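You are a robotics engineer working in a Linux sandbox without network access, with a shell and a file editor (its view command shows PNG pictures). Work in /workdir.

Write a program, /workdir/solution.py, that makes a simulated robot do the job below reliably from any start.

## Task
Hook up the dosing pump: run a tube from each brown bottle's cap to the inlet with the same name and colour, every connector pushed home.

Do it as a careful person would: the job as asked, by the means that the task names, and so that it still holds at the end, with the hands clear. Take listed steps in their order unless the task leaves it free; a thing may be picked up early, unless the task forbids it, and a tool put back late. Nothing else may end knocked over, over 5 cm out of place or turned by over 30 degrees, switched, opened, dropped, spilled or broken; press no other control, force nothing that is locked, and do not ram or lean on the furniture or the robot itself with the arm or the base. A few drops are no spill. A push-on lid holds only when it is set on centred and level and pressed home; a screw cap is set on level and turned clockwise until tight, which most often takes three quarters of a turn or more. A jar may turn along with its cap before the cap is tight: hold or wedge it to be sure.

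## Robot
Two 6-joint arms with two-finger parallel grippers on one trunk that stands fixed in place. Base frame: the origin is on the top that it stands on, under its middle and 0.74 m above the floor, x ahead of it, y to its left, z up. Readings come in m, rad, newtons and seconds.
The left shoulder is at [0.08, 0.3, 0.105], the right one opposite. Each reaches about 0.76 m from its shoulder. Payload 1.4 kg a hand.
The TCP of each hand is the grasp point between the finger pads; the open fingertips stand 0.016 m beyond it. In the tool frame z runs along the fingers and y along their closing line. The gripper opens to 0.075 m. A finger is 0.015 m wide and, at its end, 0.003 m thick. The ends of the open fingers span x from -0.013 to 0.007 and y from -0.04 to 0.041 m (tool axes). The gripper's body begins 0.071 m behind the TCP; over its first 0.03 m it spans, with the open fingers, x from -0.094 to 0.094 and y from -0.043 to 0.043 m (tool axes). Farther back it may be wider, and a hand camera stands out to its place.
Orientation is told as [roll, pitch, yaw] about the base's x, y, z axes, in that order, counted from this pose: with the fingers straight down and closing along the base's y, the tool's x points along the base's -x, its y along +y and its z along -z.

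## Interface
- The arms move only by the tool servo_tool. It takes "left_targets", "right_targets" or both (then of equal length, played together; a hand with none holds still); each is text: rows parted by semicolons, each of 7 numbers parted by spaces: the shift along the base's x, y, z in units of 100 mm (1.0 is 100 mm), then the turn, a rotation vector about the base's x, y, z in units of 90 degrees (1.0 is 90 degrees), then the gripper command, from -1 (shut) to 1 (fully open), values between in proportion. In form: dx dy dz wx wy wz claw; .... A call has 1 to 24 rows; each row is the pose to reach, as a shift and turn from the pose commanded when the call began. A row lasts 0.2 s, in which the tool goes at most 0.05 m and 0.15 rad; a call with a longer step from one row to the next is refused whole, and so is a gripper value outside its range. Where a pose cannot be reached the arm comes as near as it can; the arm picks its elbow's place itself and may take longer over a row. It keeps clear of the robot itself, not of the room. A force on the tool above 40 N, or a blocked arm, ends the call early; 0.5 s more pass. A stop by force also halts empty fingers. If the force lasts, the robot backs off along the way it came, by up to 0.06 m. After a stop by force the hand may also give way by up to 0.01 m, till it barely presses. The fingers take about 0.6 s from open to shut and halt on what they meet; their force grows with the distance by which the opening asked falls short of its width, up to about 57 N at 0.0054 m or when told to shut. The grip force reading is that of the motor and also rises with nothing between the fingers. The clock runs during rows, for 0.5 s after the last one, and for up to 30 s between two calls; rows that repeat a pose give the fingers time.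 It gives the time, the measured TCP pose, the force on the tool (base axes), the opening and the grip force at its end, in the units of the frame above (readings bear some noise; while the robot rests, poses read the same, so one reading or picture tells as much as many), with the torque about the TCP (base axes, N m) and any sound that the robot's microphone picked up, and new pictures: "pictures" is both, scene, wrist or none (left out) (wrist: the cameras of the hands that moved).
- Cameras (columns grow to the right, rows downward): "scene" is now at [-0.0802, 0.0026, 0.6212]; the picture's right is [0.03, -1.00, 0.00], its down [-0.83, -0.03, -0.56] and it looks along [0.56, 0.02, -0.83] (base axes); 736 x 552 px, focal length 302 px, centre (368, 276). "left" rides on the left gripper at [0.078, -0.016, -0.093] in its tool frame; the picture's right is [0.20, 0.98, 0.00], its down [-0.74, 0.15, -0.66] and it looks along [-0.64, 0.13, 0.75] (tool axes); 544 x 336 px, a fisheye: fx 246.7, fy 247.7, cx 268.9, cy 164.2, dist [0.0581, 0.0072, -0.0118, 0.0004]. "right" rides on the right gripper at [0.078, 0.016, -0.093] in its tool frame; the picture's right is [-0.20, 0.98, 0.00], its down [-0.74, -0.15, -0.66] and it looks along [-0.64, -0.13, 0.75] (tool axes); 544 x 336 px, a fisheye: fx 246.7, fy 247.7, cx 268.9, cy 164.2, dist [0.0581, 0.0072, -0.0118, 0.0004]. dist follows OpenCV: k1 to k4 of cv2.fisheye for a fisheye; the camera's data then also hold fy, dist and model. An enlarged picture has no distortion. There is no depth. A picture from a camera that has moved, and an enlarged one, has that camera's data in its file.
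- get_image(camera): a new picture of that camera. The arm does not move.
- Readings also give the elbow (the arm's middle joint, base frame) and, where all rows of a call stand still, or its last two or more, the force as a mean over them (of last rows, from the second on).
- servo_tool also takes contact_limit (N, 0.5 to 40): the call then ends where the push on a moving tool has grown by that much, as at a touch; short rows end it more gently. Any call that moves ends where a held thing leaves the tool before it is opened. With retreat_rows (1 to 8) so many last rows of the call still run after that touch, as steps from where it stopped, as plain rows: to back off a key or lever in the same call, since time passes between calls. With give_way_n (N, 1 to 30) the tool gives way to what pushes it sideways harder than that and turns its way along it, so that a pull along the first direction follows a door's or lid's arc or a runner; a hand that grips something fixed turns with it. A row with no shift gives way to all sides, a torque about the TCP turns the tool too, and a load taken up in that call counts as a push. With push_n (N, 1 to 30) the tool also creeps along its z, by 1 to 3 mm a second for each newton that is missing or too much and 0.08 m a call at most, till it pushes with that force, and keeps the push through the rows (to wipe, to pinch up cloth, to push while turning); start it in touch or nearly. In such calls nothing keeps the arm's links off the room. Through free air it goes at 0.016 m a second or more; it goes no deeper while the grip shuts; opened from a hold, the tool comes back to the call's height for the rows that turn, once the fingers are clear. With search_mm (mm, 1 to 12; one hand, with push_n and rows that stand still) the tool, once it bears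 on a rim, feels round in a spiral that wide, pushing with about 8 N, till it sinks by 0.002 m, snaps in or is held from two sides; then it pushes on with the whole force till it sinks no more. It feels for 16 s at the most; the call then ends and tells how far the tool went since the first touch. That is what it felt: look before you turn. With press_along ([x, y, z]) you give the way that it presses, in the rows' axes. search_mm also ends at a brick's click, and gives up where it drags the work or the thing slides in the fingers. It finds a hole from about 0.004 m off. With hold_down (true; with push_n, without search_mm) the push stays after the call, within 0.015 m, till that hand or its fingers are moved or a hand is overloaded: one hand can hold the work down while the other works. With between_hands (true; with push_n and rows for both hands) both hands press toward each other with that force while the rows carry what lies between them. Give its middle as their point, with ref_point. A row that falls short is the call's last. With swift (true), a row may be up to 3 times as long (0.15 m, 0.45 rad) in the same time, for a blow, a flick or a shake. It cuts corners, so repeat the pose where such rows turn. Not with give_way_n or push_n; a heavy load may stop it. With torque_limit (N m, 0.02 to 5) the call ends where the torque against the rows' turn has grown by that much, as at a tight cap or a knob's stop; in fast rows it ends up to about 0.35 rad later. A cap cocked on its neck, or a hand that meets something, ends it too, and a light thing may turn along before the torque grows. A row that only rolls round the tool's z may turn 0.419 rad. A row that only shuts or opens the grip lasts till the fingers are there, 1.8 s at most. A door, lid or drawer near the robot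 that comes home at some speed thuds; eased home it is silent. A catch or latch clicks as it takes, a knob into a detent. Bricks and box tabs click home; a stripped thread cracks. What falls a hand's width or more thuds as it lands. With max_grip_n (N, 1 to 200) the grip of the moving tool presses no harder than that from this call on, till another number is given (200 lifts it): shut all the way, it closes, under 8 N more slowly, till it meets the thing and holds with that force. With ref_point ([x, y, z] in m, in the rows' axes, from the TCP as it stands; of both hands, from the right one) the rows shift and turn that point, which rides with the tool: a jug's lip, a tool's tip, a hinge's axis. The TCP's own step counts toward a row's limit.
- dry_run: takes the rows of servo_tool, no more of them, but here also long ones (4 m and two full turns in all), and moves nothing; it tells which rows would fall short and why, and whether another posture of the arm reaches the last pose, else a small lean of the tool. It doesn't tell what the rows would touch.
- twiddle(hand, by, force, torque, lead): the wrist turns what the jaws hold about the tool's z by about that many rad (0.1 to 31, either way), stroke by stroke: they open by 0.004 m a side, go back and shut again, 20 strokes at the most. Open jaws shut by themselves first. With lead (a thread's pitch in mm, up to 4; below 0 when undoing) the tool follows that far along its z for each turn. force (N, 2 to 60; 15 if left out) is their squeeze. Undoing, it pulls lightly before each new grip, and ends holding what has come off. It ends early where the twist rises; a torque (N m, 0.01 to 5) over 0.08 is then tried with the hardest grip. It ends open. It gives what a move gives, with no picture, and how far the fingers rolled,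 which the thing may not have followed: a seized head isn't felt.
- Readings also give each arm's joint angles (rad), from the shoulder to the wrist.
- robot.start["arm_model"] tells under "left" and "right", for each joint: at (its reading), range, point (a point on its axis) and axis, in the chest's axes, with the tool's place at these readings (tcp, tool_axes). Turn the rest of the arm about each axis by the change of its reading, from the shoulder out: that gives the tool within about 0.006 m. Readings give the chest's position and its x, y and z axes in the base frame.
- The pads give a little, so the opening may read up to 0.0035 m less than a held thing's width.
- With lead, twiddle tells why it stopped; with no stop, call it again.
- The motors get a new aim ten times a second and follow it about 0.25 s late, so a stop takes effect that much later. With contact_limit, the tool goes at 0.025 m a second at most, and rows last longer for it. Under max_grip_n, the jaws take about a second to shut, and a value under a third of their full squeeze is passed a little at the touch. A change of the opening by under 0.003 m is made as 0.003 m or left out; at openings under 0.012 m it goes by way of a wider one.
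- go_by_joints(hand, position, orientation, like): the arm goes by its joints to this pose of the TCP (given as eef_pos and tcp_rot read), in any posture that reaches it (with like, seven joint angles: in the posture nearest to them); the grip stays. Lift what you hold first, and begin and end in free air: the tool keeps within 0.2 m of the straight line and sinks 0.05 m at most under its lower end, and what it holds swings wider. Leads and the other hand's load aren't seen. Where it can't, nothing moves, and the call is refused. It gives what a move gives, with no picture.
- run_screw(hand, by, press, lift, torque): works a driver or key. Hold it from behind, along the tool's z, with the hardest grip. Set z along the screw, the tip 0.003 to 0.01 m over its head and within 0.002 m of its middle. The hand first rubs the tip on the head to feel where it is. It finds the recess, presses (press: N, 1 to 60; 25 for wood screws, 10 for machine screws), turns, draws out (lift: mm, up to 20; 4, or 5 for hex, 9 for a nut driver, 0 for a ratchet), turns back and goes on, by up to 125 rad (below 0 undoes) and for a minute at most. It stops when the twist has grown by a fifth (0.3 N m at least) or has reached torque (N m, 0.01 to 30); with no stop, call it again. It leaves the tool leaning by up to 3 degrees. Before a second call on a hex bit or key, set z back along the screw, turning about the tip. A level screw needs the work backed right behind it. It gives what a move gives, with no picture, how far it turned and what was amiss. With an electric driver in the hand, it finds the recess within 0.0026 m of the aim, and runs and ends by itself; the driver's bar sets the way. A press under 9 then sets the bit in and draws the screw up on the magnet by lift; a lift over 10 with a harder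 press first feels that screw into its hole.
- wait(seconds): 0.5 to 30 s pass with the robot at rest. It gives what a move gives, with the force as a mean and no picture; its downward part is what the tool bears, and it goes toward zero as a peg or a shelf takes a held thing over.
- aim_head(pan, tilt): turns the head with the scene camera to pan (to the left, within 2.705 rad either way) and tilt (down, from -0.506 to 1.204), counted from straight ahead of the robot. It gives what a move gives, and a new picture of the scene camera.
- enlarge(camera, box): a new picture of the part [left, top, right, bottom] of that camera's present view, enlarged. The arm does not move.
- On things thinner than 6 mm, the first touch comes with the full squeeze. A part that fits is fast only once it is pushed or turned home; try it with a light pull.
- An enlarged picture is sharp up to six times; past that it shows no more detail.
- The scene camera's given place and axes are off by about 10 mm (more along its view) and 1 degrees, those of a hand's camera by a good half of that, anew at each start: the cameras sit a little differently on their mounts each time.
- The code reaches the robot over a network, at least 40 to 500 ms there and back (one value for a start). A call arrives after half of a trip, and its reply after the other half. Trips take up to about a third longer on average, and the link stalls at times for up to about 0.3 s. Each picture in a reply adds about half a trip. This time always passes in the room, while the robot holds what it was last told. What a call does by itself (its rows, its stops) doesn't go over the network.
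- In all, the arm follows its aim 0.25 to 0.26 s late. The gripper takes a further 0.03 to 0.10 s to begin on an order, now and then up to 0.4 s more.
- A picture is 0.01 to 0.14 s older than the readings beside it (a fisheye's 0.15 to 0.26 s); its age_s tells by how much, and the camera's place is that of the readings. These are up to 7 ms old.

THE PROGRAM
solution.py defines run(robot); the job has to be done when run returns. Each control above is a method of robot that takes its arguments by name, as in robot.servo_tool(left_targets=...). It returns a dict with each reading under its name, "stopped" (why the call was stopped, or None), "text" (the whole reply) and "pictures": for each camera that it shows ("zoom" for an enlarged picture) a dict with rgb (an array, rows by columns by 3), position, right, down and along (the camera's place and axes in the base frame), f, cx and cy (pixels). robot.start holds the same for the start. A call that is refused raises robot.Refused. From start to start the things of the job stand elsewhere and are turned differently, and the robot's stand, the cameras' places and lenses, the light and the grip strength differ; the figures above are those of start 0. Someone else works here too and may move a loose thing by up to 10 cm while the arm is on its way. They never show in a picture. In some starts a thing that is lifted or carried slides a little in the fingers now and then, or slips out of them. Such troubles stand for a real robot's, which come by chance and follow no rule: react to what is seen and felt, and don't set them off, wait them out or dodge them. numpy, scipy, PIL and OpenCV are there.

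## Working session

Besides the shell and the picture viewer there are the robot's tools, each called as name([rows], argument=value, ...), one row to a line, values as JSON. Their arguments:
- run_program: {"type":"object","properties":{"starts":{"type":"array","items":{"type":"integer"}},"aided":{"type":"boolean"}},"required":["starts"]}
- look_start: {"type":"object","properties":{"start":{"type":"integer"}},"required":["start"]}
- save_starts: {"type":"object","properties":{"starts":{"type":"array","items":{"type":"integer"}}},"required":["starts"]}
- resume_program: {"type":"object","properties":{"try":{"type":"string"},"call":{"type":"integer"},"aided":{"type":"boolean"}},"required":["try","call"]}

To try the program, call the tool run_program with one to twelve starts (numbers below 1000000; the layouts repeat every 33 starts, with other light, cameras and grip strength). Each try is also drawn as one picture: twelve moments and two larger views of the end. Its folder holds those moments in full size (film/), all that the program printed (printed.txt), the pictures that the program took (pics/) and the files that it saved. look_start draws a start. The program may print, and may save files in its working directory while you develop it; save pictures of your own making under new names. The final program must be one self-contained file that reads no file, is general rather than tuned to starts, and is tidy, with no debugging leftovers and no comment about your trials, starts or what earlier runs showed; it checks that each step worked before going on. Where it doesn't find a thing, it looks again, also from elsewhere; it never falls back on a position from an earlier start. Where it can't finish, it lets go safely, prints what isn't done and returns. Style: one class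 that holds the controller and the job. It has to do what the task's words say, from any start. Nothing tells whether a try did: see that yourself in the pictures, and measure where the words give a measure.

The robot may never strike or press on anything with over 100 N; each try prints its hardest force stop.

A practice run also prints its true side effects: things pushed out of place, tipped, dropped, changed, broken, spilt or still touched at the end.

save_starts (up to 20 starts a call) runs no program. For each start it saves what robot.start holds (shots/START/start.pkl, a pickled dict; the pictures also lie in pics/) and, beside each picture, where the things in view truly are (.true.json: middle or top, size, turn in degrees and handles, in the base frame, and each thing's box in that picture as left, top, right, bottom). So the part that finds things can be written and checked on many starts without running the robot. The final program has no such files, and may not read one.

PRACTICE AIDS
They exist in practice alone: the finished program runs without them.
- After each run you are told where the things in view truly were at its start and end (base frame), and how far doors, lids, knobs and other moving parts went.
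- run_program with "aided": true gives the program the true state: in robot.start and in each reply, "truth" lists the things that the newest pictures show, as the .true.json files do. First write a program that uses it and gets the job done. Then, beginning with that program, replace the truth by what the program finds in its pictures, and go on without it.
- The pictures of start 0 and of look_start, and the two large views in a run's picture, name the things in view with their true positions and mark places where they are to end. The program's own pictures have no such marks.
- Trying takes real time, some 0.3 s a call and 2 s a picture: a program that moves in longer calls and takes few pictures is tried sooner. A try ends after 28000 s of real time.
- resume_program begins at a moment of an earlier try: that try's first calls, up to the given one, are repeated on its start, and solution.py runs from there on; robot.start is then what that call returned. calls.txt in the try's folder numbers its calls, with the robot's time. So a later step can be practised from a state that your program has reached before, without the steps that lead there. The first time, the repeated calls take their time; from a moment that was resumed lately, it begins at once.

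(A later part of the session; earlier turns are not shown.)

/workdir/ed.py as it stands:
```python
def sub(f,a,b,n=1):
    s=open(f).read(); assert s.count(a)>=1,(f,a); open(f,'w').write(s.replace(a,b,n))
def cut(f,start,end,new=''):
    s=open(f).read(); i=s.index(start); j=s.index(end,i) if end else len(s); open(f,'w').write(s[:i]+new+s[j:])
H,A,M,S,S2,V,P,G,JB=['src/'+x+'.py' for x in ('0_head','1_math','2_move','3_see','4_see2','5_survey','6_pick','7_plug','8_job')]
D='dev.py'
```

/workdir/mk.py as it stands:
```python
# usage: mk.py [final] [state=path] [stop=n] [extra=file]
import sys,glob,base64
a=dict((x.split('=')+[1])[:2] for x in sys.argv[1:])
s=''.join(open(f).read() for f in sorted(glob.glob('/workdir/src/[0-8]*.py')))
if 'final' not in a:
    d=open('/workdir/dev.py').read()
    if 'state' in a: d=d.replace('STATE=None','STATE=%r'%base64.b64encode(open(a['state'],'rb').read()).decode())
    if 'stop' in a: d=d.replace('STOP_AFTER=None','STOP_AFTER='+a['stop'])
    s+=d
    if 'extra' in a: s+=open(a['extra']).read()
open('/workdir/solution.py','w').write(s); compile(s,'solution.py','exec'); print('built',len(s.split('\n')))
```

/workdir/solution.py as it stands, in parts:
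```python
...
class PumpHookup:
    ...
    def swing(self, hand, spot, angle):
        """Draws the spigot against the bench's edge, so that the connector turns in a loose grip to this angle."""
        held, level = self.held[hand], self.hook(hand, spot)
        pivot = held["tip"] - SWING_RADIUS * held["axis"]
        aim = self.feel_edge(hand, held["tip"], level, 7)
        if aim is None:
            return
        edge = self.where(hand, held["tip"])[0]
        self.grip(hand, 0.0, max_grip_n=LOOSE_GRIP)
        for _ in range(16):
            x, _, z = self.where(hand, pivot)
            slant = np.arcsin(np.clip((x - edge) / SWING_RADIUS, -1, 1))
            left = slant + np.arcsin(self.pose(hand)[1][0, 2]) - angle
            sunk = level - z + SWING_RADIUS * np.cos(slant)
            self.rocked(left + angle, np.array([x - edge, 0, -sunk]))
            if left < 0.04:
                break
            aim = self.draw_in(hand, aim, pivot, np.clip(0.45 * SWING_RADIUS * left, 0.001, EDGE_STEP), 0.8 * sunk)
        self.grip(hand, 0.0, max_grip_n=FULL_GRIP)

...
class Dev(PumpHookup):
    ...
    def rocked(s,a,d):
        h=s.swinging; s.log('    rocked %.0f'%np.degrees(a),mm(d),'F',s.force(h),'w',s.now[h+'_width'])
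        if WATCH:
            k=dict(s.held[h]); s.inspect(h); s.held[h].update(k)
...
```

```bash
cd /workdir && cat src/5_survey.py src/6_pick.py
```

```text
    # ---------------------------------------------------------------- surveying

    @staticmethod
    def hue_gap(a, b):
        return abs((a["hue"] - b["hue"] + np.pi) % (2 * np.pi) - np.pi)

    def find_sockets(self):
        """Finds the four caps and the four inlets, and pairs them by their colours."""
        for pan, tilt in ((0.0, 1.0), (0.1, 1.1), (-0.1, 0.9), (0.0, 1.2)):
            self.head = self.camera_of(self.call("aim_head", pan=pan, tilt=tilt)["pictures"]["scene"])
            seen = []
            for cam in map(self.head_view, (0.24, -0.2)):
                seen += [dict(s, place=self.on_level(cam, s["pixel"], SOCKET_HEIGHT[s["kind"]]), plugged=False, tried=[])
                         for s in self.sockets_in(cam, 0.09)]
            found = {"cap": [], "inlet": []}
            for socket in sorted(seen, key=lambda s: -s["score"]):
                same = found[socket["kind"]]
                if len(same) < 4 and all(np.linalg.norm(socket["place"] - s["place"]) > 0.02 for s in same):
                    same.append(socket)
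            caps, inlets = (sorted(found[kind], key=lambda s: -s["place"][1]) for kind in ("cap", "inlet"))
            if len(caps) + len(inlets) < 8 or np.ptp([s["place"][0] for s in caps + inlets]) > 0.06:
                continue
            gaps = np.array([[self.hue_gap(cap, inlet) for inlet in inlets] for cap in caps])
            match = linear_sum_assignment(gaps)
            if gaps[match].max() < 0.35:
                self.sockets = caps + inlets
                self.pairs = [(caps[i], inlets[k]) for i, k in zip(*match)]
                for cap, inlet in self.pairs:
                    cap["mate"], inlet["mate"] = inlet, cap
                return
        raise RuntimeError("the caps and the inlets were not all found")

    def follow_pump(self):
        """Keeps up with the pump, which stands loose: moves the inlets as one body to where the head sees them."""
        inlets = [s for s in self.sockets if s["kind"] == "inlet"]
        cam = self.head_view(np.mean([s["place"][1] for s in inlets]))
        spots = [(s["place"], self.spot(cam, s, s["place"], 0.12)) for s in inlets]
        spots = np.array([[complex(*place[:2]) for place in pair] for pair in spots if pair[1] is not None])
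        for count in range(len(spots), 1, -1):
            for chosen in combinations(spots, count):
                old, new = np.transpose(chosen)
                turn = np.exp(1j * np.angle(np.vdot(old - old.mean(), new - new.mean())))
                if np.abs(turn * (old - old.mean()) + new.mean() - new).max() < 0.003:
                    for inlet in inlets:
                        place = turn * (complex(*inlet["place"][:2]) - old.mean()) + new.mean()
                        inlet["place"] = np.array([place.real, place.imag, inlet["place"][2]])
                    return self.map_bench()
        return self.map_bench()

    def map_bench(self):
        """Sets up what the hands keep clear of, as (middle, direction, half sizes, rounding, top)."""
        caps, inlets = (np.array([s["place"] * FLAT for s in self.sockets if s["kind"] == kind])
                        for kind in ("cap", "inlet"))
        self.row, self.middle, _ = caps.mean(0)
        across = self.unit(inlets[0] - inlets[-1])
        front = np.cross(across, UP)
        self.obstacles = [(inlets.mean(0) + 0.007 * front, across, (0.108, 0.05), 0.0, 0.079),
                          (inlets.mean(0) + 0.04 * front, across, (0.098, 0.035), 0.0, 0.062)]
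        for rack, outer, side in ((caps[:2], caps[0], 1), (caps[2:], caps[3], -1)):
            self.obstacles.append((rack.mean(0), LEFT, (0.087, RACK_HALF_DEPTH), 0.0, 0.03))
            self.obstacles.append((outer + side * 0.447 * LEFT, LEFT, (0.3, 0.5), 0.0, 0.1))
        for cap in caps:
            self.obstacles += [(cap, LEFT, (0.0, 0.0), 0.032, 0.075), (cap, LEFT, (0.0, 0.0), 0.02, 0.104)]
        self.obstacles += [(s["place"], LEFT, (0.0, 0.0), BARREL_RADIUS, s["place"][2] + 0.03)
                           for s in self.sockets if s["plugged"]]

    def survey(self, sides=(1, -1)):
        """Notes where tubes and connectors lie on these sides; returns the connectors that lie where none lay."""
        seen, kept = [], self.lying
        ys = [self.middle + 0.22 * side - 0.03 for side in sides]
        for y in ys:
            cam = self.head_view(y)
            self.tubes = np.vstack([self.tubes[np.abs(self.tubes[:, 1] - y) > 0.24], self.tube_shadows(cam)])
            plugs = self.project(cam, np.array([s["place"] + 0.005 * UP for s in self.sockets]))
            for connector in self.lying_connectors(cam, BARREL_RADIUS, 0.0005):
                pixel = self.project(cam, connector["middle"])
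                if (connector["fit"] > 0.4 and np.linalg.norm(plugs - pixel, axis=1).min() > 0.035 * cam["f"]
                        and self.nearest(seen, connector["middle"])[1] > 0.008):
                    seen.append(connector)
        moved = [c for c in seen if self.nearest(kept, c["middle"])[1] > 0.008 and c["fit"] > 0.5]
        self.lying = seen + [c for c in kept if min(abs(c["middle"][1] - y) for y in ys) > 0.24
                             and self.nearest(seen, c["middle"])[1] > 0.008]
        return moved

    def search(self):
        """Looks with the hands' cameras for connectors that the bottles and the pump hide from the head."""
        for hand in HANDS:
            for aside in (0.34, 0.22, 0.1):
                place = np.array([self.row + 0.16, self.middle + aside * SIDE[hand], TRAVEL_HEIGHT])
                self.travel(hand, self.upright(hand, place, SIDE[hand] * LEFT))
                cam = self.hand_view(hand, place * FLAT - [0.06, 0.07 * SIDE[hand], 0.0], 0.13)
                for connector in self.lying_connectors(cam, BARREL_RADIUS + self.bias[hand][2], 0.003):
                    middle = connector["middle"] - self.bias[hand]
                    if connector["fit"] > 0.6 and middle[2] < 0.02 and self.nearest(self.lying, middle)[1] > 0.025:
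                        self.lying.append(dict(connector, middle=middle * FLAT + BARREL_RADIUS * UP))
        self.park(HANDS)

    def open_sockets(self):
        """The sockets whose holes the head sees."""
        holes = [self.on_level(cam, s["pixel"], SOCKET_HEIGHT[s["kind"]])
                 for cam in map(self.head_view, (0.24, -0.2)) for s in self.sockets_in(cam, 0.09) if s["score"] > 0.5]
        return [s for s in self.sockets if any(np.linalg.norm(hole - s["place"]) < 0.02 for hole in holes)]

    @staticmethod
    def nearest(connectors, place):
        """The connector nearest to a place in plan, and how far off it is."""
        gaps = [np.linalg.norm((c["middle"] - place)[:2]) for c in connectors]
        return (connectors[int(np.argmin(gaps))], min(gaps)) if gaps else (None, np.inf)

    @staticmethod
    def gap_to(connectors, place):
        """How far a place is, in plan, from the bodies of these connectors."""
        gaps = [np.linalg.norm((c["middle"] + np.clip((place - c["middle"]) @ c["axis"], -0.02, 0.012) * c["axis"]
                                - place)[:2]) for c in connectors]
        return min(gaps, default=1.0) - BARREL_RADIUS

    def room_at(self, place):
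        """How far a place is, in plan, from the tubes and connectors on the bench; a few specks do not count."""
        gaps = np.r_[np.linalg.norm((self.tubes - place)[:, :2], axis=1), np.ones(6)]
        return min(np.sort(gaps)[5], self.gap_to(self.lying, place))

    def elbow_room(self, connector):
        """How far from a connector's axis the next tube or connector passes, where the fingers will come down."""
        along, aside, _ = ((self.tubes - connector["middle"]) @ self.connector_axes(connector)).T
        own = np.abs(aside) < np.where(np.abs(along) < 0.0125, 0.009, 0.0055)
        gaps = np.r_[np.abs(aside[(along > -0.022) & (along < 0.016) & ~own]), np.ones(16)]
        return min(np.sort(gaps)[15], self.gap_to([c for c in self.lying if c is not connector], connector["middle"]))

    def calibrate_lens(self, hand):
        for ahead, aside in ((0.16, 0.15), (0.18, 0.12), (0.14, 0.2), (0.17, 0.08), (0.19, 0.18)):
            place = np.array([self.row + ahead, self.middle + aside * SIDE[hand], 0.07])
            self.go({hand: [self.upright(hand, place + z * UP, SIDE[hand] * LEFT) for z in (0.05, 0.0)]}, rest=1)
            cam = self.hand_view(hand, self.where(hand, FINGER_CORNER), 0.056)
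            shift = self.lens_shift(cam, *self.pose(hand), self.now[hand + "_width"])
            if shift is not None:
                self.lens[hand] = shift
                return
        raise RuntimeError(f"the {hand} hand's camera does not show its fingertips")

    def sight(self, hand, socket, guess, span):
        """The hole of a socket and its axis, as this hand sees them near the guess."""
        cam = self.hand_view(hand, guess, span)
        place = self.spot(cam, socket, guess, span)
        hole = place is not None and self.fit_socket(cam, socket, place)
        return hole if hole and abs(hole[0][2] - guess[2]) < 0.4 * span and hole[1][2] > 0.98 else None

    def calibrate_reach(self, hand):
        """Ties this hand's readings to the head's map: the bottles by its own camera, the bench by touch."""
        caps = [s for s in self.sockets if s["kind"] == "cap" and (s["place"][1] - self.middle) * SIDE[hand] > 0]
        gap = np.mean([s["place"] for s in caps], 0)
        self.opening[hand] = 0.0
        for offset in ((0.04, 0.0, 0.055), (0.03, 0.015, 0.07), (0.06, -0.015, 0.05)):
            self.go({hand: [self.upright(hand, gap + [0.12, 0.0, 0.05], -AHEAD),
                            self.upright(hand, gap + offset, -AHEAD)]}, rest=1)
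            holes = [self.sight(hand, s, s["place"], 0.055) for s in caps]
            if all(holes):
                break
        else:
            raise RuntimeError(f"the {hand} hand does not see its bottles")
        self.bias[hand] = np.mean([hole[0] for hole in holes], 0) - gap
        spots = [gap * FLAT + [x, y, 0.0] for x in np.arange(0.14, 0.2, 0.011) for y in (0.0, -0.02, 0.02)]
        spots.sort(key=lambda spot: -min(self.room_at(spot), 0.02))
        spots = spots[0], next(s for s in spots if abs(s[0] - spots[0][0]) > 0.01)
        self.go({hand: [self.upright(hand, spots[0] + self.bias[hand] + 0.14 * UP, -AHEAD)]})
        heights = []
        for spot in spots:
            self.go({hand: [self.upright(hand, spot + self.bias[hand] + 0.04 * UP, -AHEAD)]})
            if self.shift(hand, -0.045 * UP, pace=0.25, contact_limit=3):
                heights.append(self.where(hand, FINGER_APEX)[2])
            self.shift(hand, 0.025 * UP)
        if not heights:
            raise RuntimeError(f"the {hand} hand does not feel the bench")
        self.bias[hand][2] = min(heights)

    def find_edge(self, hand):
        """Feels how far ahead of the bottles the bench ends."""
        for ahead in (0.31, 0.35, 0.39):
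            place = np.array([self.row + ahead, self.middle + 0.26 * SIDE[hand], 0.0]) + self.bias[hand]
            self.go({hand: [self.reach(hand, place + 0.035 * UP, EDGE_AXES, FINGER_CORNER)]})
            if not self.bear_down(hand, place - 0.012 * UP, EDGE_AXES, FINGER_CORNER):
                if self.feel_edge(hand, FINGER_CORNER, place[2] - 0.015, 18) is None:
                    break
                x, _, z = self.where(hand, FINGER_CORNER) - self.bias[hand]
                self.edge[hand] = x + 0.45 * z - self.row
                self.shift(hand, np.array([0.025, 0.0, 0.03]))
                return
        raise RuntimeError(f"the {hand} hand does not find the bench's edge")

    # ---------------------------------------------------------------- taking a tube

    def connector_axes(self, connector):
        axis = self.unit(connector["axis"] * FLAT)
        return np.c_[axis, np.cross(UP, axis), UP]

    def grasp_pose(self, connector, grasp):
        """Where the fingertips meet the bench for a grasp, and the tool's axes."""
        axes = self.connector_axes(connector)
        return connector["middle"] + axes @ grasp["apex"], axes @ grasp["axes"]

    def best_grasp(self, hand, connector, proper=True):
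        """The grasp with the most room. Only a proper one leaves the connector fit to be swung round."""
        styles = [(PICK_ANGLE, 1, 0.0, True)]
        if not proper:
            styles += [(np.pi / 2, way, roll, False) for way in (1, -1) for roll in (0.0, 0.12, -0.12)]
        options = []
        for angle, way, roll, fit in styles:
            for yaw in (0.0, 0.2, -0.2, 0.4, -0.4):
                grasp = {"axes": self.turn(yaw * UP) @ self.turn(roll * AHEAD) @ self.grip_axes(way * AHEAD, UP, angle),
                         "apex": -BARREL_RADIUS * UP - (PICK_OFFSET * (AHEAD + self.heading(yaw)) if fit else 0.0),
                         "way": way, "proper": fit, "opening": 0.02 + 0.015 * abs(yaw)}
                place, R = self.grasp_pose(connector, grasp)
                p = place - R @ FINGER_APEX
                if self.joint_room(self.joints_for(hand, p + self.bias[hand] + 0.01 * UP, R)) < 0.02:
                    continue
                room = self.clearance(hand, p, R, grasp["opening"])
                if room > (0.003 if fit else -0.001):
                    options.append(dict(grasp, score=min(room, 0.012) - 0.006 * abs(yaw) - 0.05 * abs(roll)
                                        - (0.0 if fit else 0.02)))
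        return max(options, key=lambda option: option["score"], default=None)

    def recognise(self, hand, connector):
        """This connector of the head's as the hand sees it, going by all the connectors in view."""
        guess = connector["middle"] * FLAT + self.bias[hand] + BARREL_RADIUS * UP
        seen = [c for c in self.lying_connectors(self.hand_view(hand, guess, 0.06), guess[2], 0.005) if c["fit"] > 0.5]

        def misfit(candidate):
            offset = (candidate["middle"] - connector["middle"]) * FLAT
            turned = np.linalg.norm(np.cross(candidate["axis"], connector["axis"]))
            rest = sum(min(self.nearest(self.lying, c["middle"] - offset)[1] / 0.005, 2.0) ** 2 for c in seen)
            return (np.linalg.norm(offset - self.bias[hand] * FLAT) / 0.012) ** 2 + (turned / 0.2) ** 2 + rest

        return min((c for c in seen if self.nearest([c], guess)[1] < 0.03), key=misfit, default=None)

    def approach(self, hand, connector, proper):
        """Comes down over a connector till the hand sees it; if it lies another way, the hand rises to turn."""
        for _ in range(2):
            grasp = self.best_grasp(hand, connector, proper)
            if not grasp:
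                break
            place, R = self.grasp_pose(connector, grasp)
            place = place + self.bias[hand]
            self.opening[hand] = 0.0
            self.go({hand: [self.reach(hand, place + z * UP, R, FINGER_APEX) for z in (TRAVEL_HEIGHT, 0.09)]})
            self.opening[hand] = 0.035
            for offset in ((0.0, 0.0, 0.07), (0.025, 0.0, 0.05), (0.0, 0.0, 0.035)):
                self.go({hand: [self.reach(hand, place + offset, R, FINGER_APEX)]}, rest=1)
                seen = self.recognise(hand, connector)
                if seen:
                    break
            if not seen or seen["axis"] @ connector["axis"] > 0.85:
                return seen
            connector["axis"] = seen["axis"]
            self.rise([hand])
        return None

    def pick(self, hand, connector, proper=True):
        """Takes a connector from the bench; tells whether it did."""
        seen = self.approach(hand, connector, proper)
        grasp = seen and self.best_grasp(hand, dict(connector, axis=seen["axis"]), proper)
        self.misses.append(connector)
        if not grasp:
            self.say("the connector is not where it was seen")
            return False
        self.opening[hand] = grasp["opening"]
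        for height in (0.03, 0.016):
            place, R = self.grasp_pose(seen, grasp)
            self.settle(hand, place + height * UP, R, FINGER_APEX, 0.002)
            cam = self.hand_view(hand, seen["middle"], 0.03)
            closer, gap = self.nearest([c for c in self.lying_connectors(cam, seen["middle"][2], 0.004)
                                        if c["fit"] > 0.6 and c["axis"] @ seen["axis"] > 0.8], seen["middle"])
            if gap < 0.012:
                seen = closer
        place, R = self.grasp_pose(seen, grasp)
        self.settle(hand, place + 0.012 * UP, R, FINGER_APEX)
        for _ in range(3):
            self.go({hand: [self.reach(hand, place - 0.015 * UP, R, FINGER_APEX)]}, pace=0.2, contact_limit=3)
            if self.where(hand, FINGER_APEX)[2] < place[2] + 0.005:
                break
        self.opening[hand] = 0.015
        self.shift(hand, -0.002 * UP, rest=1)
        self.grip(hand, 0.0, max_grip_n=FULL_GRIP)
        self.lying = [c for c in self.lying if c is not connector]
        if not self.has_barrel(hand):
            self.say(f"the {hand} hand did not get hold of one barrel")
            self.let_go(hand)
            return False
        self.held[hand] = {"way": grasp["way"], "proper": grasp["proper"], "swung": False, "tries": 0,
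                           "origin": self.misses.pop()}
        self.shift(hand, 0.05 * UP, pace=0.5)
        # A neighbouring tube that has got wedged in beside the barrel drops out of a loose grip.
        for force in (LOOSE_GRIP, FULL_GRIP):
            self.grip(hand, 0.0, max_grip_n=force)
        return True

    def let_go(self, hand):
        self.held[hand], self.lost_at[hand] = None, self.where(hand)
        self.grip(hand, 0.028)
        self.shift(hand, 0.04 * UP, pace=0.5)

    def free_spot(self, aheads, ys):
        """The spot of the open bench that is farthest from the lying tubes and from where picking has failed."""
        return max((np.array([self.row + ahead, y, 0.0]) for ahead in aheads for y in ys),
                   key=lambda spot: min(self.room_at(spot), self.gap_to(self.misses[-3:], spot), 0.035))

    def carrying(self, hand, y, height=TRAVEL_HEIGHT, x=None):
        """Joints for holding a connector over the open bench with its tube toward the middle."""
        place = np.array([self.row + 0.17 if x is None else x, y, height]) + self.bias[hand]
        return self.reach(hand, place, self.grip_axes(self.held[hand]["way"] * SIDE[hand] * LEFT, UP, 1.3))

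    def put_down(self, hand):
        """Lays a held connector on a free spot of this hand's side, its spigot outward."""
        if not self.held[hand]:
            return
        self.misses.append(self.held[hand]["origin"])
        x, y, _ = self.free_spot((0.16, 0.14, 0.18, 0.12, 0.2), self.middle + SIDE[hand] * np.array([0.2, 0.23, 0.17]))
        self.travel(hand, self.carrying(hand, y, x=x), 0.36)
        self.go({hand: [self.carrying(hand, y, z, x) for z in (0.1, 0.05)]}, pace=0.6)
        for _ in range(3):
            if self.where(hand)[2] > 0.03 + self.bias[hand][2]:
                self.go({hand: [self.carrying(hand, y, 0.005, x)]}, pace=0.25, contact_limit=3)
        self.let_go(hand)

    def lay_out(self, hand, spot):
        """Hoists a tube till it hangs free of any that cross it, and lays its end down near a spot."""
        side, path = SIDE[hand], []
        for aside, height, pitch in ((0.34, 0.22, 1.1), (0.26, 0.33, 0.7), (0.17, 0.43, 0.2), (0.09, 0.5, -0.3),
                                     (0.0, 0.5, -0.3), (0.02, 0.42, 0.0), (0.12, 0.34, 0.5), (0.25, 0.26, 0.9)):
            hanging = spot + self.bias[hand] + [-0.023, side * aside, height]
            out = self.unit((hanging - self.arm_base(hand)) * FLAT)
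            fingers, outward = np.cos(pitch) * out - np.sin(pitch) * UP, side * np.cross(UP, out)
            spigot = np.sin(PICK_ANGLE) * outward + np.cos(PICK_ANGLE) * fingers
            path.append(self.reach(hand, hanging + 0.085 * spigot * FLAT,
                                   self.grip_axes(fingers, self.held[hand]["way"] * outward, 0.0)))
        self.travel(hand, path[0])
        self.go({hand: path[1:5]}, pace=0.6)
        self.call("wait", seconds=2.0)
        self.go({hand: path[5:] + [self.carrying(hand, spot[1] + 0.45 * side, x=spot[0])]}, pace=0.5)

    def find_other_end(self, hand):
        """Lays the other end of this hand's tube where the other hand can take it alone, and returns its connector."""
        drift = 0.0
        for needed in (FINGER_ROOM, FINGER_ROOM, 0.8 * FINGER_ROOM, -np.inf):
            spot = self.free_spot((0.18, 0.19, 0.17, 0.2, 0.16, 0.21, 0.15), [-0.12 * SIDE[hand]])
            self.lay_out(hand, spot - drift * AHEAD)
            end, gap = self.nearest(self.survey([-SIDE[hand]]), spot)
            if gap > 0.15 or not self.best_grasp(OTHER[hand], end):
                self.misses.append({"middle": spot, "axis": LEFT})
            elif self.elbow_room(end) > needed:
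                return end
            if gap < 0.15:
                drift = np.clip(drift + 0.7 * (end["middle"] - spot)[0], -0.025, 0.025)
                self.lying = [c for c in self.lying if c is not end]
        return None

    def share_a_tube(self):
        """Whether the hands hold the two ends of one tube: it comes taut when they part."""
        self.rise(HANDS)
        self.go({hand: [self.carrying(hand, self.middle + SIDE[hand] * (TUBE_SPAN / 2 - 0.045))] for hand in HANDS},
                pace=0.6)
        span = np.linalg.norm(self.where("left") - self.where("right"))
        for _ in range(3):
            taut = self.shift("left", (TUBE_SPAN + 0.03 - span) * LEFT, pace=0.25, contact_limit=3)
            span, before = np.linalg.norm(self.where("left") - self.where("right")), span
            if not taut or span > TUBE_SPAN - 0.035 or span < before + 0.005:
                break
        self.shift("left", -0.07 * LEFT)
        return taut and span < TUBE_SPAN + 0.012

    def inspect(self, hand):
        """Measures how the connector sits in the fingers; tells whether it could."""
        cam = self.hand_view(hand, self.where(hand, np.array([0.006, 0.0, 0.016])), 0.028)
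        seen = self.held_connector(self.in_tool_frame(cam, *self.pose(hand)))
        if not seen or seen["fit"] < 0.65:
            return False
        self.held[hand].update(seen, tip=seen["middle"] + SPIGOT_TIP * seen["axis"],
                               angle=np.arctan2(seen["axis"][0], seen["axis"][2]))
        return True
```

```bash
cd /workdir && cat src/3_see.py src/4_see2.py; cat dev.py | head -120
```

```text
    # ---------------------------------------------------------------- pictures

    @staticmethod
    def camera_of(picture, shift=0.0):
        return {"rgb": np.asarray(picture["rgb"], np.float32), "place": np.array(picture["position"]) + shift,
                "axes": np.array([picture["right"], picture["down"], picture["along"]]),
                "f": picture["f"], "centre": np.array([picture["cx"], picture["cy"]]) - 0.5}

    @staticmethod
    def in_tool_frame(cam, p, R):
        return dict(cam, place=R.T @ (cam["place"] - p), axes=cam["axes"] @ R)

    def zoom(self, name, cam, pixel, half):
        """An enlarged picture about a pixel, kept within the camera's view."""
        size = np.array(cam["rgb"].shape[1::-1])
        half = np.minimum(half, size / 2)
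        pixel = np.clip(pixel, half, size - half)
        box = [int(x) for x in np.r_[pixel - half, pixel + half]]
        return self.call("enlarge", camera=name, box=box)["pictures"]["zoom"]

    def head_view(self, y):
        """The head's view of the bench about this y."""
        centre = np.array([0.29, y, 0.03])
        half = 0.27 * self.head["f"] / np.linalg.norm(centre - self.head["place"])
        return self.camera_of(self.zoom("scene", self.head, self.project(self.head, centre), [half, 0.75 * half]))

    def hand_view(self, hand, place, span):
        """The hand camera's view of what lies within `span` of a place."""
        p, R = self.pose(hand)
        mount = self.mount[hand]
        d = mount["axes"] @ (R.T @ (place - p) - mount["place"] - self.lens[hand])
        aside = np.hypot(d[0], d[1]) + 1e-9
        angle = np.arctan2(aside, d[2])
        pixel = mount["centre"] + mount["f"] * angle * (1 + 0.06 * angle**2) * d[:2] / aside
        half = max(45.0, mount["f"] * np.arctan(span / np.linalg.norm(d)))
        return self.camera_of(self.zoom(hand, mount, pixel, [half, half]), R @ self.lens[hand])

    @staticmethod
    def project(cam, points):
        d = (points - cam["place"]) @ cam["axes"].T
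        return cam["centre"] + cam["f"] * d[..., :2] / d[..., 2:]

    @staticmethod
    def rays(cam, pixels):
        d = (pixels - cam["centre"]) / cam["f"]
        return d @ cam["axes"][:2] + cam["axes"][2]

    def on_level(self, cam, pixels, height):
        ray = self.rays(cam, pixels)
        return cam["place"] + ray * (height - cam["place"][2]) / ray[..., 2:]

    @staticmethod
    def sample(image, pixels):
        where = [pixels[..., 1], pixels[..., 0]]
        if image.ndim == 2:
            return ndimage.map_coordinates(image, where, order=1, mode="nearest")
        return np.stack([ndimage.map_coordinates(image[..., k], where, order=1, mode="nearest")
                         for k in range(image.shape[2])], -1)

    @staticmethod
    def chroma(rgb):
        """Hue and saturation as one complex number."""
        r, g, b = np.moveaxis(rgb, -1, 0)
        return (r - (g + b) / 2 + 0.866j * (g - b)) / (rgb.max(-1) + 10)

    @staticmethod
    def circle(count):
        angle = np.arange(count) * 2 * np.pi / count
        return np.c_[np.cos(angle), np.sin(angle), 0 * angle]

    def sharpen(self, rgb, points, normals):
        """Moves points along their normals to where the colour changes most steeply."""
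        steps = np.linspace(-3, 3, 13)
        for _ in range(2):
            profile = self.sample(rgb, points[:, None] + steps[:, None] * normals[:, None])
            change = (np.diff(profile, axis=1) ** 2).sum(-1) + 1e-9
            points = points + normals * ((change @ (steps[1:] + steps[:-1]) / 2) / change.sum(1))[:, None]
        return points

    # ---------------------------------------------------------------- seeing connectors

    def blue_blobs(self, cam, least, shadows):
        """The outlines of the connector-blue patches; next to shadows only the blueness tells the edge."""
        rgb = cv2.GaussianBlur(cam["rgb"], (0, 0), 0.8)
        rgb = rgb / self.cast(rgb)
        blue = rgb[..., 2] - rgb[..., :2].max(-1)
        mask = ((blue > 0.3 * (rgb[..., 2] + 20)) & (rgb[..., 0] < rgb[..., 1] + 0.25 * blue + 4)).astype(np.uint8)
        mask = cv2.morphologyEx(mask, cv2.MORPH_CLOSE, np.ones((3, 3), np.uint8))
        blobs = []
        for contour in cv2.findContours(mask, cv2.RETR_EXTERNAL, cv2.CHAIN_APPROX_NONE)[0]:
            if cv2.contourArea(contour) < least:
                continue
            points = contour[:, 0].astype(float)
            along = np.roll(points, -3, 0) - np.roll(points, 3, 0)
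            normals = np.c_[-along[:, 1], along[:, 0]] / (np.linalg.norm(along, axis=1)[:, None] + 1e-9)
            inside = ((points > 1) & (points < np.array(mask.shape[::-1]) - 2)).all(1)
            every = max(1, len(points) // 400)
            edge = self.sharpen(blue[..., None] if shadows else rgb, points[inside][::every], normals[inside][::every])
            beyond = self.sample(rgb, edge + 4 * normals[inside][::every])
            blobs.append({"edge": edge, "clean": beyond[:, 2] - beyond[:, 1] < 0.15 * (beyond[:, 2] + 20),
                          "moments": cv2.moments(contour), "cut": not inside.all()})
        return blobs

    def tube_shadows(self, cam):
        """Points of the bench where tubes lie across the view: pale as the bench, they show by a thin shadow."""
        rgb = cv2.GaussianBlur(cam["rgb"], (0, 0), 1.0)
        around = cv2.morphologyEx(rgb, cv2.MORPH_CLOSE, np.ones((9, 1)))
        grey = (np.abs(self.chroma(rgb)) < 0.2) & (np.abs(self.chroma(around)) < 0.2) & (around.min(-1) > 70)
        return self.on_level(cam, np.argwhere(grey & (rgb.sum(-1) < 0.87 * around.sum(-1)))[:, ::-1], 0.0)

    def cast(self, rgb):
        """The colour cast, from the bright and nearly grey parts."""
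        pixels = rgb[::4, ::4].reshape(-1, 3)
        grey = pixels[(np.abs(self.chroma(pixels)) < 0.25) & (pixels.min(1) > 90) & (pixels.max(1) < 252)]
        if len(grey) < 100:
            return np.ones(3, np.float32)
        colour = np.median(grey, 0)
        return colour / colour.mean()

    def outline_gap(self, cam, middle, axis, pixels):
        """How far (m) each pixel lies outside the silhouette of a connector in this pose."""
        u = self.unit(np.cross(axis, middle - cam["place"]))
        ring = self.circle(24)[:, :2] @ np.array([u, np.cross(axis, u)])
        gaps = []
        for part in CONNECTOR:
            points = np.concatenate([middle + s * axis + r * ring for s, r in part])
            sides = ConvexHull(self.project(cam, points)).equations
            gaps.append((pixels @ sides[:, :2].T + sides[:, 2]).max(1))
        return np.min(gaps, 0) * np.linalg.norm(middle - cam["place"]) / cam["f"]

    def fit_connector(self, cam, edge, middle, axis, prior, grains):
        """Fits a connector to edge pixels, from coarse to fine; returns its pose and the gaps."""
        for grain in grains:
            u = self.unit(np.cross(axis, middle - cam["place"]))
            across = np.array([u, np.cross(axis, u)])

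            def pose(x):
                return middle + x[:3] * 1e-3, self.unit(axis + x[3:] @ across * 0.05)

            def misfit(x):
                gap = self.outline_gap(cam, *pose(x), edge) / grain
                return np.r_[gap * np.sqrt(60 / len(edge) / (1 + gap**2 / 4)), prior(*pose(x))]

            middle, axis = pose(least_squares(misfit, np.zeros(5), diff_step=None, max_nfev=15).x)
        return middle, axis, self.outline_gap(cam, middle, axis, edge)

    def lying_connectors(self, cam, level, slack):
        """All connectors that lie about level at a height that is known within `slack`."""
        found = []
        size = cam["f"] / np.linalg.norm(self.on_level(cam, cam["centre"], level) - cam["place"])
        for blob in self.blue_blobs(cam, 70e-6 * size**2, shadows=True):
            if blob["cut"]:
                continue
            m = blob["moments"]
            pixel = np.array([m["m10"], m["m01"]]) / m["m00"]
            if self.rays(cam, pixel)[2] > -0.3:
                continue
            flat = self.on_level(cam, blob["edge"], level)
            middle = self.on_level(cam, pixel, level)
            axis = np.linalg.svd(flat - middle, full_matrices=False)[2][0]
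            if not 0.02 < np.ptp(flat @ axis) < 0.056:
                continue
            grain = max(0.00025, 0.5 / size)
            fits = [self.fit_connector(cam, blob["edge"], middle, sign * axis,
                                       lambda c, a: [(c[2] - level) / slack, a[2] / 0.04], (3 * grain, grain))
                    for sign in (1, -1)]
            middle, axis, gap = min(fits, key=lambda fit: np.log1p((fit[2] / grain) ** 2).mean())
            found.append({"middle": middle, "axis": axis, "fit": (np.abs(gap) < 2 * grain).mean()})
        return found

    # ---------------------------------------------------------------- seeing sockets

    def sockets_in(self, cam, level):
        """Dark holes in the middle of a coloured cap, or of a white disc on a coloured label."""
        rgb = cam["rgb"] / self.cast(cam["rgb"])
        bright = rgb.max(-1)
        size = cam["f"] / np.linalg.norm(self.on_level(cam, cam["centre"], level) - cam["place"])
        core = cv2.GaussianBlur(bright, (0, 0), 0.0009 * size)
        dip = core / (cv2.GaussianBlur(bright, (0, 0), 0.005 * size) + 1)
        lowest = ndimage.minimum_filter(dip, int(0.008 * size) + 1)
        ring = self.circle(32)
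        found = []
        for v, u in zip(*np.nonzero((dip == lowest) & (dip < 0.75))):
            pixel = np.array([u, v], float)
            if self.rays(cam, pixel)[2] > -0.3:
                continue
            place = self.on_level(cam, pixel, level)
            near, far = (self.sample(rgb, self.project(cam, place + r * ring)) for r in (0.0065, 0.0148))
            colours = self.chroma(far)
            colour = np.median(colours.real) + 1j * np.median(colours.imag)
            even = (np.abs(colours - colour) < 0.35 * abs(colour)).mean()
            contrast = core[v, u] / (np.percentile(near.max(1), 20) + 1)
            if abs(colour) > 0.3 and even > 0.6 and contrast < 0.7:
                kind = "inlet" if np.median(np.abs(self.chroma(near))) < 0.5 * abs(colour) else "cap"
                found.append({"kind": kind, "pixel": pixel, "hue": np.angle(colour), "score": even - contrast})
        return found

    def colouring(self, cam, socket):
        """How strongly each pixel shows this socket's colour."""
        rgb = cv2.GaussianBlur(cam["rgb"], (0, 0), 0.8) / self.cast(cam["rgb"])
        chroma = self.chroma(rgb) * np.sqrt(rgb.max(-1) / 255)
        rivals = [s["hue"] for s in self.sockets if s["kind"] == socket["kind"] and s is not socket]
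        own, *others = ((chroma * np.exp(-1j * hue)).real for hue in [socket["hue"], *rivals])
        return np.where(own > np.max(others, 0), own, 0.0)

    def spot(self, cam, socket, guess, span):
        """Where a pale middle lies in a field of the socket's colour, on the level of the guess and near it."""
        core, inner, outer = SOCKET_PATTERN[socket["kind"]]
        step = span / 100
        x, y = np.meshgrid(*2 * [step * np.arange(-100 - int(outer / step), 101 + int(outer / step))], indexing="ij")
        points, radius = guess + np.stack([x, y, 0 * x], -1), np.hypot(x, y)
        colour = self.sample(self.colouring(cam, socket), self.project(cam, points))
        field, middle = (fftconvolve(colour, mask / mask.sum(), "same")
                         for mask in ((radius > inner) & (radius < outer), radius < core))
        best = np.unravel_index(np.argmax((field - 1.2 * middle) * (radius < span)), radius.shape)
        return points[best] if field[best] > 0.08 and middle[best] < 0.6 * field[best] else None

    def fit_socket(self, cam, socket, middle):
        """The middle and the axis of a socket's hole, from the circles round it."""
        normal = UP
        images = {"lighter": cv2.GaussianBlur(cam["rgb"].mean(-1), (0, 0), 0.8), "coloured": self.colouring(cam, socket)}
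        for play, grain in ((0.25, 3e-4), (0.14, 1e-4), (0.08, 5e-5)):
            u = self.unit(np.cross(normal, AHEAD))
            spokes = self.circle(72)[:, :2] @ np.array([u, np.cross(normal, u)])
            marks = []
            for radius, sunk, beyond in SOCKET_CIRCLES[socket["kind"]]:
                steps = np.linspace(-1, 1, 41) * play * (0.5 * radius + 0.003)
                points = middle - sunk * normal + (radius + steps[:, None]) * spokes[:, None]
                rise = np.gradient(self.sample(images[beyond], self.project(cam, points)), axis=1)
                peak = np.maximum(rise - 0.5 * rise.max(1, keepdims=True), 0) + 1e-12
                edge = (points * peak[..., None]).sum(1) / peak.sum(1)[:, None]
                clear = rise.max(1) > 0.3 * np.percentile(rise.max(1), 75)
                marks += [(*(point - cam["place"]), radius, sunk) for point in edge[clear]]
            if len(marks) < 60:
                return None
            rays, (radii, depths) = np.array(marks)[:, :3], np.array(marks)[:, 3:].T

            def pose(x):
                return middle + x[:3] * 1e-3, self.unit(normal + np.r_[x[3:], 0] * 0.1)

            def misfit(x):
                c, n = pose(x)
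                hits = cam["place"] - c + rays * (((c - cam["place"]) @ n - depths) / (rays @ n))[:, None]
                return np.r_[(np.linalg.norm(hits + depths[:, None] * n, axis=1) - radii) / grain, n[:2] / 0.1]

            fit = least_squares(misfit, np.zeros(5), loss="cauchy")
            middle, normal = pose(fit.x)
        return (middle, normal) if (np.abs(fit.fun) < 3).sum() > 60 else None

    # ---------------------------------------------------------------- seeing the hand

    def lens_shift(self, cam, p, R, width):
        """Where the hand's camera truly sits, from where it shows the two open fingertips."""
        place = R.T @ (cam["place"] - p)
        rgb = cv2.GaussianBlur(cam["rgb"], (0, 0), 1.0)
        grey = rgb.max(-1)
        seen, true = [], []
        for side in (-1, 1):
            corner = np.array([0.006, side * (width / 2 + 0.0015), 0.016])
            xs, ys = np.meshgrid(np.arange(-0.02, 0.016, 1e-4), np.arange(-0.02, 0.02, 2e-4), indexing="ij")
            points = corner + np.stack([xs, ys, 0 * xs], -1)
            patch = self.sample(grey, self.project(cam, p + points @ R.T))
            dark, bright = np.percentile(patch, [3, 70])
            labels = ndimage.label(ndimage.binary_opening(patch < 0.6 * dark + 0.4 * bright, np.ones((3, 3))))[0]
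            if bright < 1.6 * dark or not labels[0].any():
                return None
            rows, columns = np.nonzero(labels == np.bincount(labels[0][labels[0] > 0]).argmax())
            top = rows >= rows.max() - 5
            if rows.max() > len(xs) - 3 or np.ptp(columns[top]) > 25:
                return None
            seen.append([points[rows.max(), 0, 0], points[0, columns[top], 1].mean(), corner[2]])
            true.append(corner)
        seen, true = np.array(seen) - place, np.array(true)
        scale = (true[1, 1] - true[0, 1]) / (seen[1, 1] - seen[0, 1])
        shift = true.mean(0) - scale * seen.mean(0) - place
        return shift if np.linalg.norm(shift) < 0.02 and abs(seen[0, 0] - seen[1, 0]) < 0.003 else None

    def held_connector(self, cam):
        """The middle and the spigot's direction of the connector between the fingers (all in the tool frame)."""
        grip = self.project(cam, np.array([0.003, 0.0, 0.013]))
        blobs = [blob for blob in self.blue_blobs(cam, 100, shadows=False)
                 if len(blob["edge"]) and np.linalg.norm(blob["edge"] - grip, axis=1).min() < 0.08 * cam["f"]]
        if not blobs:
            return None
        edge = np.concatenate([blob["edge"][blob["clean"]] for blob in blobs])
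        rays = self.rays(cam, edge)
        x, y, _ = (cam["place"] + rays * (FINGER_CORNER[2] - cam["place"][2]) / rays[:, 2:]).T
        behind_finger = (y * np.sign(cam["place"][1]) > 0.0012) & (x < FINGER_CORNER[0] - 0.001)
        own = (np.abs(y) < 0.009) & (x > -0.02) & ~behind_finger
        if own.sum() < 30:
            return None
        edge = np.repeat(edge[own], np.where(x[own] > x[own].max() - 0.001, 5, 1), 0)

        def inliers(gap, grain):
            return (1 / (1 + (gap / grain) ** 2)).sum()

        fits = []
        for angle in (0.0, 0.2, 0.4, 0.7, 1.0):
            axis = np.array([np.sin(angle), 0.0, np.cos(angle)])
            starts = (np.array([x, y, 0.0145]) for x in np.arange(-0.009, 0.009, 0.0007) for y in (-0.001, 0, 0.001))
            middle = max(starts, key=lambda c: inliers(self.outline_gap(cam, c, axis, edge), 5e-4))
            fits.append(self.fit_connector(cam, edge, middle, axis,
                                           lambda c, a: [c[1] / 0.002, a[1] / 0.005, (c[2] - 0.0145) / 0.001],
                                           (4e-4, 2e-4, 1e-4)))
        middle, axis, gap = max(fits, key=lambda fit: inliers(fit[2], 1.5e-4))
        close = np.abs(gap) < 0.0002
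        to_tip = np.linalg.norm(edge - self.project(cam, middle + SPIGOT_TIP * axis), axis=1) / cam["f"]
        if (close & (to_tip < 0.02)).sum() < 6:
            return None
        return {"middle": middle, "axis": axis, "fit": close.sum() / (np.abs(gap) < 0.0015).sum()}



# ================= development wrapper =================
import pickle, traceback, base64, time
np.set_printoptions(precision=4,suppress=True,linewidth=200)
ZOOMS=[]
WATCH=False
STATE=None
STOP_AFTER=None
def r1(x,n=1): return float(round(x,n))
def mm(v): return '('+' '.join('%.1f'%(x*1e3) for x in v)+')'
class Dev(PumpHookup):
    n=0; truth=None; steps=0; depth=0
    def log(s,*a): print('%4d %5.0f'%(s.n,s.now['time']),*a,file=s.out,flush=True)
    def say(s,m): s.log('SAY',m); print(m)
    def call(s,control,**k):
        r=super().call(control,**k)
        s.n+=1
        if control=='enlarge':
            h=k['camera']; ZOOMS.append(dict(n=s.n,h=h,pose=None if h=='scene' else s.pose(h),lens=s.lens.get(h),width=s.now.get(h+'_width'),caller=[f.name for f in traceback.extract_stack() if f.name in ('sight','inspect','pick','survey','calibrate_lens','find_sockets','follow_pump','search','open_sockets')][-1:],pic={a:b for a,b in r['pictures']['zoom'].items() if a!='rgb'},truth=r.get('truth')))
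            pickle.dump(ZOOMS,open('zooms.pkl','wb'))
        if r.get('truth'): s.truth=r['truth']
        if r.get('stopped') and 'as much as was asked' not in r['stopped']: s.log('STOP',r['stopped'][:140])
        for l in r['text'].splitlines():
            if l.startswith('heard') or 'short' in l or 'first touch' in l: s.log('   TXT',l.replace('hand out of reach, approached as far as the arm can','').replace('(1 is at the shoulder)','')[:150])
        if control=='servo_tool':
            f=[np.linalg.norm(s.force(h)) for h in HANDS]; w=[x.name for x in traceback.extract_stack()]
            if max(f)>6 and not {'press','swing'}&set(w): s.log('   FORCE',s.force('left'),s.force('right'),[x for x in w if x not in('call','play','go','run','step','hook_up','<module>','shift') and x[0]!='_' and 'run_' not in x][-3:])
        return r
    def tc(s,place):
        C=[t for t in s.truth or [] if t['name']=='tube connector']
        if not C: return ''
        t=min(C,key=lambda t:np.linalg.norm(np.array(t['centre'])-place)); return 'true %s yaw %s tilt %s'%(mm(t['centre']),t['yaw'],t['tilt'])
    def survey(s,*a):
        m=super().survey(*a); s.log('survey',' '.join('%s%s%d/%.1f/r%.0f'%('*' if any(c is x for x in m) else '',mm(c['middle'][:2]),np.degrees(np.arctan2(c['axis'][1],c['axis'][0])),c['fit'],min(99,1e3*s.elbow_room(c))) for c in s.lying)); return m
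    def sight(s,hand,socket,guess,span):
        r=super().sight(hand,socket,guess,span); s.log('  sight',hand,socket['kind'],'guess',mm(guess),r and (mm(r[0]-guess),np.degrees(r[1][:2]).round(1).tolist())); return r
    def inspect(s,hand):
        r=super().inspect(hand); h=s.held[hand]; s.log('  inspect',hand,r,r and (mm(h['middle']),r1(np.degrees(h['angle'])),r1(np.degrees(h['axis'][1])),r1(h['fit'],2)),'w',s.now[hand+'_width']); return r
    def held_connector(s,cam):
        r=super().held_connector(cam)
        if not r or r['fit']<0.5: s.log('  poor held fit',r)
        return r
    def pick(s,hand,c,proper=True):
        g=s.best_grasp(hand,c,proper); s.log('pick',hand,mm(c['middle']),proper,'score %.4f open %.3f roll %.2f room %.1f'%(g['score'],g['opening'],g['axes'][2,1],min(99,1e3*s.elbow_room(c))))
        r=super().pick(hand,c,proper); s.log('  ->',r,'w',s.now[hand+'_width']); return r
    def grasp_pose(s,c,g):
        s.gp=super().grasp_pose(c,g); return s.gp
    def grip(s,hand,opening,**k):
        if k.get('max_grip_n')==200 and not opening and not s.held[hand]: s.log('  closing; apex off',mm(s.where(hand,FINGER_APEX)-s.gp[0]),'z %.1f'%((s.where(hand,FINGER_APEX)[2]-s.bias[hand][2])*1e3),'F',s.force(hand))
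        super().grip(hand,opening,**k)
        if k.get('max_grip_n')==200 and not opening and not 0.008<s.now[hand+'_width']<0.0128:
            s.log('  bad width',s.now[hand+'_width'],s.now[hand+'_finger_force']); s.hand_view(hand,s.where(hand,FINGER_APEX),0.03)
    def rocked(s,a,d):
        h=s.swinging; s.log('    rocked %.0f'%np.degrees(a),mm(d),'F',s.force(h),'w',s.now[h+'_width'])
        if WATCH:
            k=dict(s.held[h]); s.inspect(h); s.held[h].update(k)
    def swing(s,hand,spot,angle):
        s.log('swing',hand,round(np.degrees(angle)),mm(spot)); s.swinging=hand
        try: super().swing(hand,spot,angle)
        finally: s.swinging=None
    def feel_edge(s,hand,point,level,k):
        n=s.n; a=s.where(hand,point); r=super().feel_edge(hand,point,level,k); s.log('    felt' if r is not None else 'SAY not feel',s.n-n,'from',mm(a-level*UP),'to',mm(s.where(hand,point)-level*UP),'level %.1f'%(level*1e3),'F',s.force(hand)); return r
    def press(s,hand,aim,R,force):
        r=super().press(hand,aim,R,force)
        if s.held[hand]: s.log('    press %.0f'%force,'tip',mm(s.where(hand,s.held[hand]['tip'])-s.hole),'F',s.force(hand),'rot',np.degrees(s.turn_of(s.pose(hand)[1]@R.T)).round(1))
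        return r
    def bear_down(s,hand,place,R,point):
        a=s.where(hand,point); r=super().bear_down(hand,place,R,point); s.log('    bear_down',r,'from',mm(a-place),'to',mm(s.where(hand,point)-place),'F',s.force(hand)); return r
    def align(s,hand,socket,az):
        r=super().align(hand,socket,az); h=s.held[hand]
        if r: s.hole=r[0]; s.log('  aligned; tip moved',mm(h['tip']-h['middle']-SPIGOT_TIP*h['axis']),'tip-hole',mm(s.where(hand,h['tip'])-r[0]),'q',s.joints(hand).round(2),s.tc(r[0]))
        return r
    def locate(s,hand,socket,hole,span):
        r=super().locate(hand,socket,hole,span)
        if r: s.spotted=r[0]
        if r and span<0.026: s.log('    tip-hole',mm(s.where(hand,s.held[hand]['tip'])-r[0]),s.tc(hole))
        return r
    def push_home(s,hand,R):
        s.hole=s.where(hand,s.held[hand]['tip']); s.log('    on hole',mm(s.hole-s.spotted),'F',s.force(hand)); return super().push_home(hand,R)
    def insert(s,*a):
        r=super().insert(*a); s.log('  insert',r); return r
    def plug_azimuth(s,hand,socket):
        r=super().plug_azimuth(hand,socket); s.log('plug',hand,socket['kind'],mm(socket['place']),'az',r and round(np.degrees(r))); return r
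    def lay_out(s,hand,spot):
        super().lay_out(hand,spot); s.log('lay_out',hand,mm(spot[:2]))
    def search(s): super().search(); s.log('SAY search',[mm(c['middle'][:2]) for c in s.lying])
    def open_sockets(s):
        r=super().open_sockets(); w=[mm(c['place']) for c in r if c['plugged']]; s.log('SAY open' if w else 'open',w,len(r)); return r
    def follow_pump(s):
        a=[x['place'] for x in s.sockets[4:]]; super().follow_pump(); d=np.array([x['place'] for x in s.sockets[4:]])-a
        P=[(t['centre'],t['yaw']) for t in s.truth or [] if 'pump' in t['name']]
        s.log('SAY pump moved' if abs(d).max()>0.004 else '  pump',mm(d[0][:2]),mm(d[3][:2]),P)
    def set_on(s,hand,spot,R):
        s.trace=[]; s.tr=(hand,spot); r=super().set_on(hand,spot,R); s.log('    set_on',r,len(s.trace),' '.join(s.trace[-24:])); s.tr=None; return r
    def go(s,goals,**k):
        r=super().go(goals,**k)
        if getattr(s,'tr',None) and s.held[s.tr[0]]: s.trace.append('%.1f,%.1f,%.0f'%tuple(1e3*(s.where(s.tr[0],s.held[s.tr[0]]['tip'])-s.tr[1])))
        return r
    def put_down(s,hand):
        if s.held[hand]: s.log('put_down',hand)
        super().put_down(hand)
    def share_a_tube(s):
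        s.sharing=True; r=super().share_a_tube(); s.sharing=False; s.log('share',r); return r
    def shift(s,hand,step,**k):
        r=super().shift(hand,step,**k)
        if getattr(s,'sharing',0) and 'contact_limit' in k: s.log('  span %.3f'%np.linalg.norm(s.where('left')-s.where('right')),s.force('left'),s.force('right'))
        return r
    def find_edge(s,hand):
        super().find_edge(hand); s.log('edge',hand,round(s.edge[hand],4),'bias',mm(s.bias[hand]),'lens',mm(s.lens[hand]))
    def prepare(s):
        if STATE: return
        super().prepare(); s.log('pairs',[(mm(c['place']),mm(i['place']),round(np.degrees(c['hue']))) for c,i in s.pairs])
    def step(s,*a):
        d={k:v for k,v in s.__dict__.items() if k not in('robot','now','out','truth')}
        small=lambda c:dict(c,rgb=np.broadcast_to(np.zeros(1,np.uint8),c['rgb'].shape).shape)
        d['mount']={h:small(c) for h,c in s.mount.items()}; d['head']=small(s.head)
        pickle.dump(d,open('state_%d.pkl'%s.n,'wb')); s.log('--- step',s.steps)
        if s.now['time']>2600: raise KeyboardInterrupt
        if STOP_AFTER is not None and s.steps>=STOP_AFTER: raise KeyboardInterrupt
```

```bash
cd /workdir && python3 - <<'E'
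from ed import *
sub(G,"            self.rocked(left + angle, np.array([x - edge, 0, -sunk]))\n","")
E
python3 mk.py final && awk 'length>120{print FILENAME": "FNR": "length}' solution.py; python3 -m pyflakes solution.py 2>&1 | head; python3 - <<'E'
import re,ast
s=open('/workdir/solution.py').read()
t=ast.parse(s)
names=[n.id for a in t.body if isinstance(a,ast.Assign) for x in a.targets for n in ast.walk(x) if isinstance(n,ast.Name)]
for n in names:
    if len(re.findall(r'\b'+n+r'\b',s))<2: print('unused',n)
for f in [f.name for c in t.body if isinstance(c,ast.ClassDef) for f in c.body if isinstance(f,ast.FunctionDef)]:
    if len(re.findall(r'\b'+f+r'\b',s))<2: print('unused method',f)
for a in set(re.findall(r'self\.(\w+)\s*=',s)):
    if len(re.findall(r'self\.'+a+r'\b',s))<2: print('unused attr',a)
for w in ('open(','pickle','truth','import os'): print(w, w in s)
E
```

```text
built 1400
solution.py: 561: 121
solution.py: 664: 121
solution.py: 1259: 121
python3.13: No module named pyflakes
unused BARREL_FACE
unused method __init__
open( False
pickle False
truth False
import os False
```

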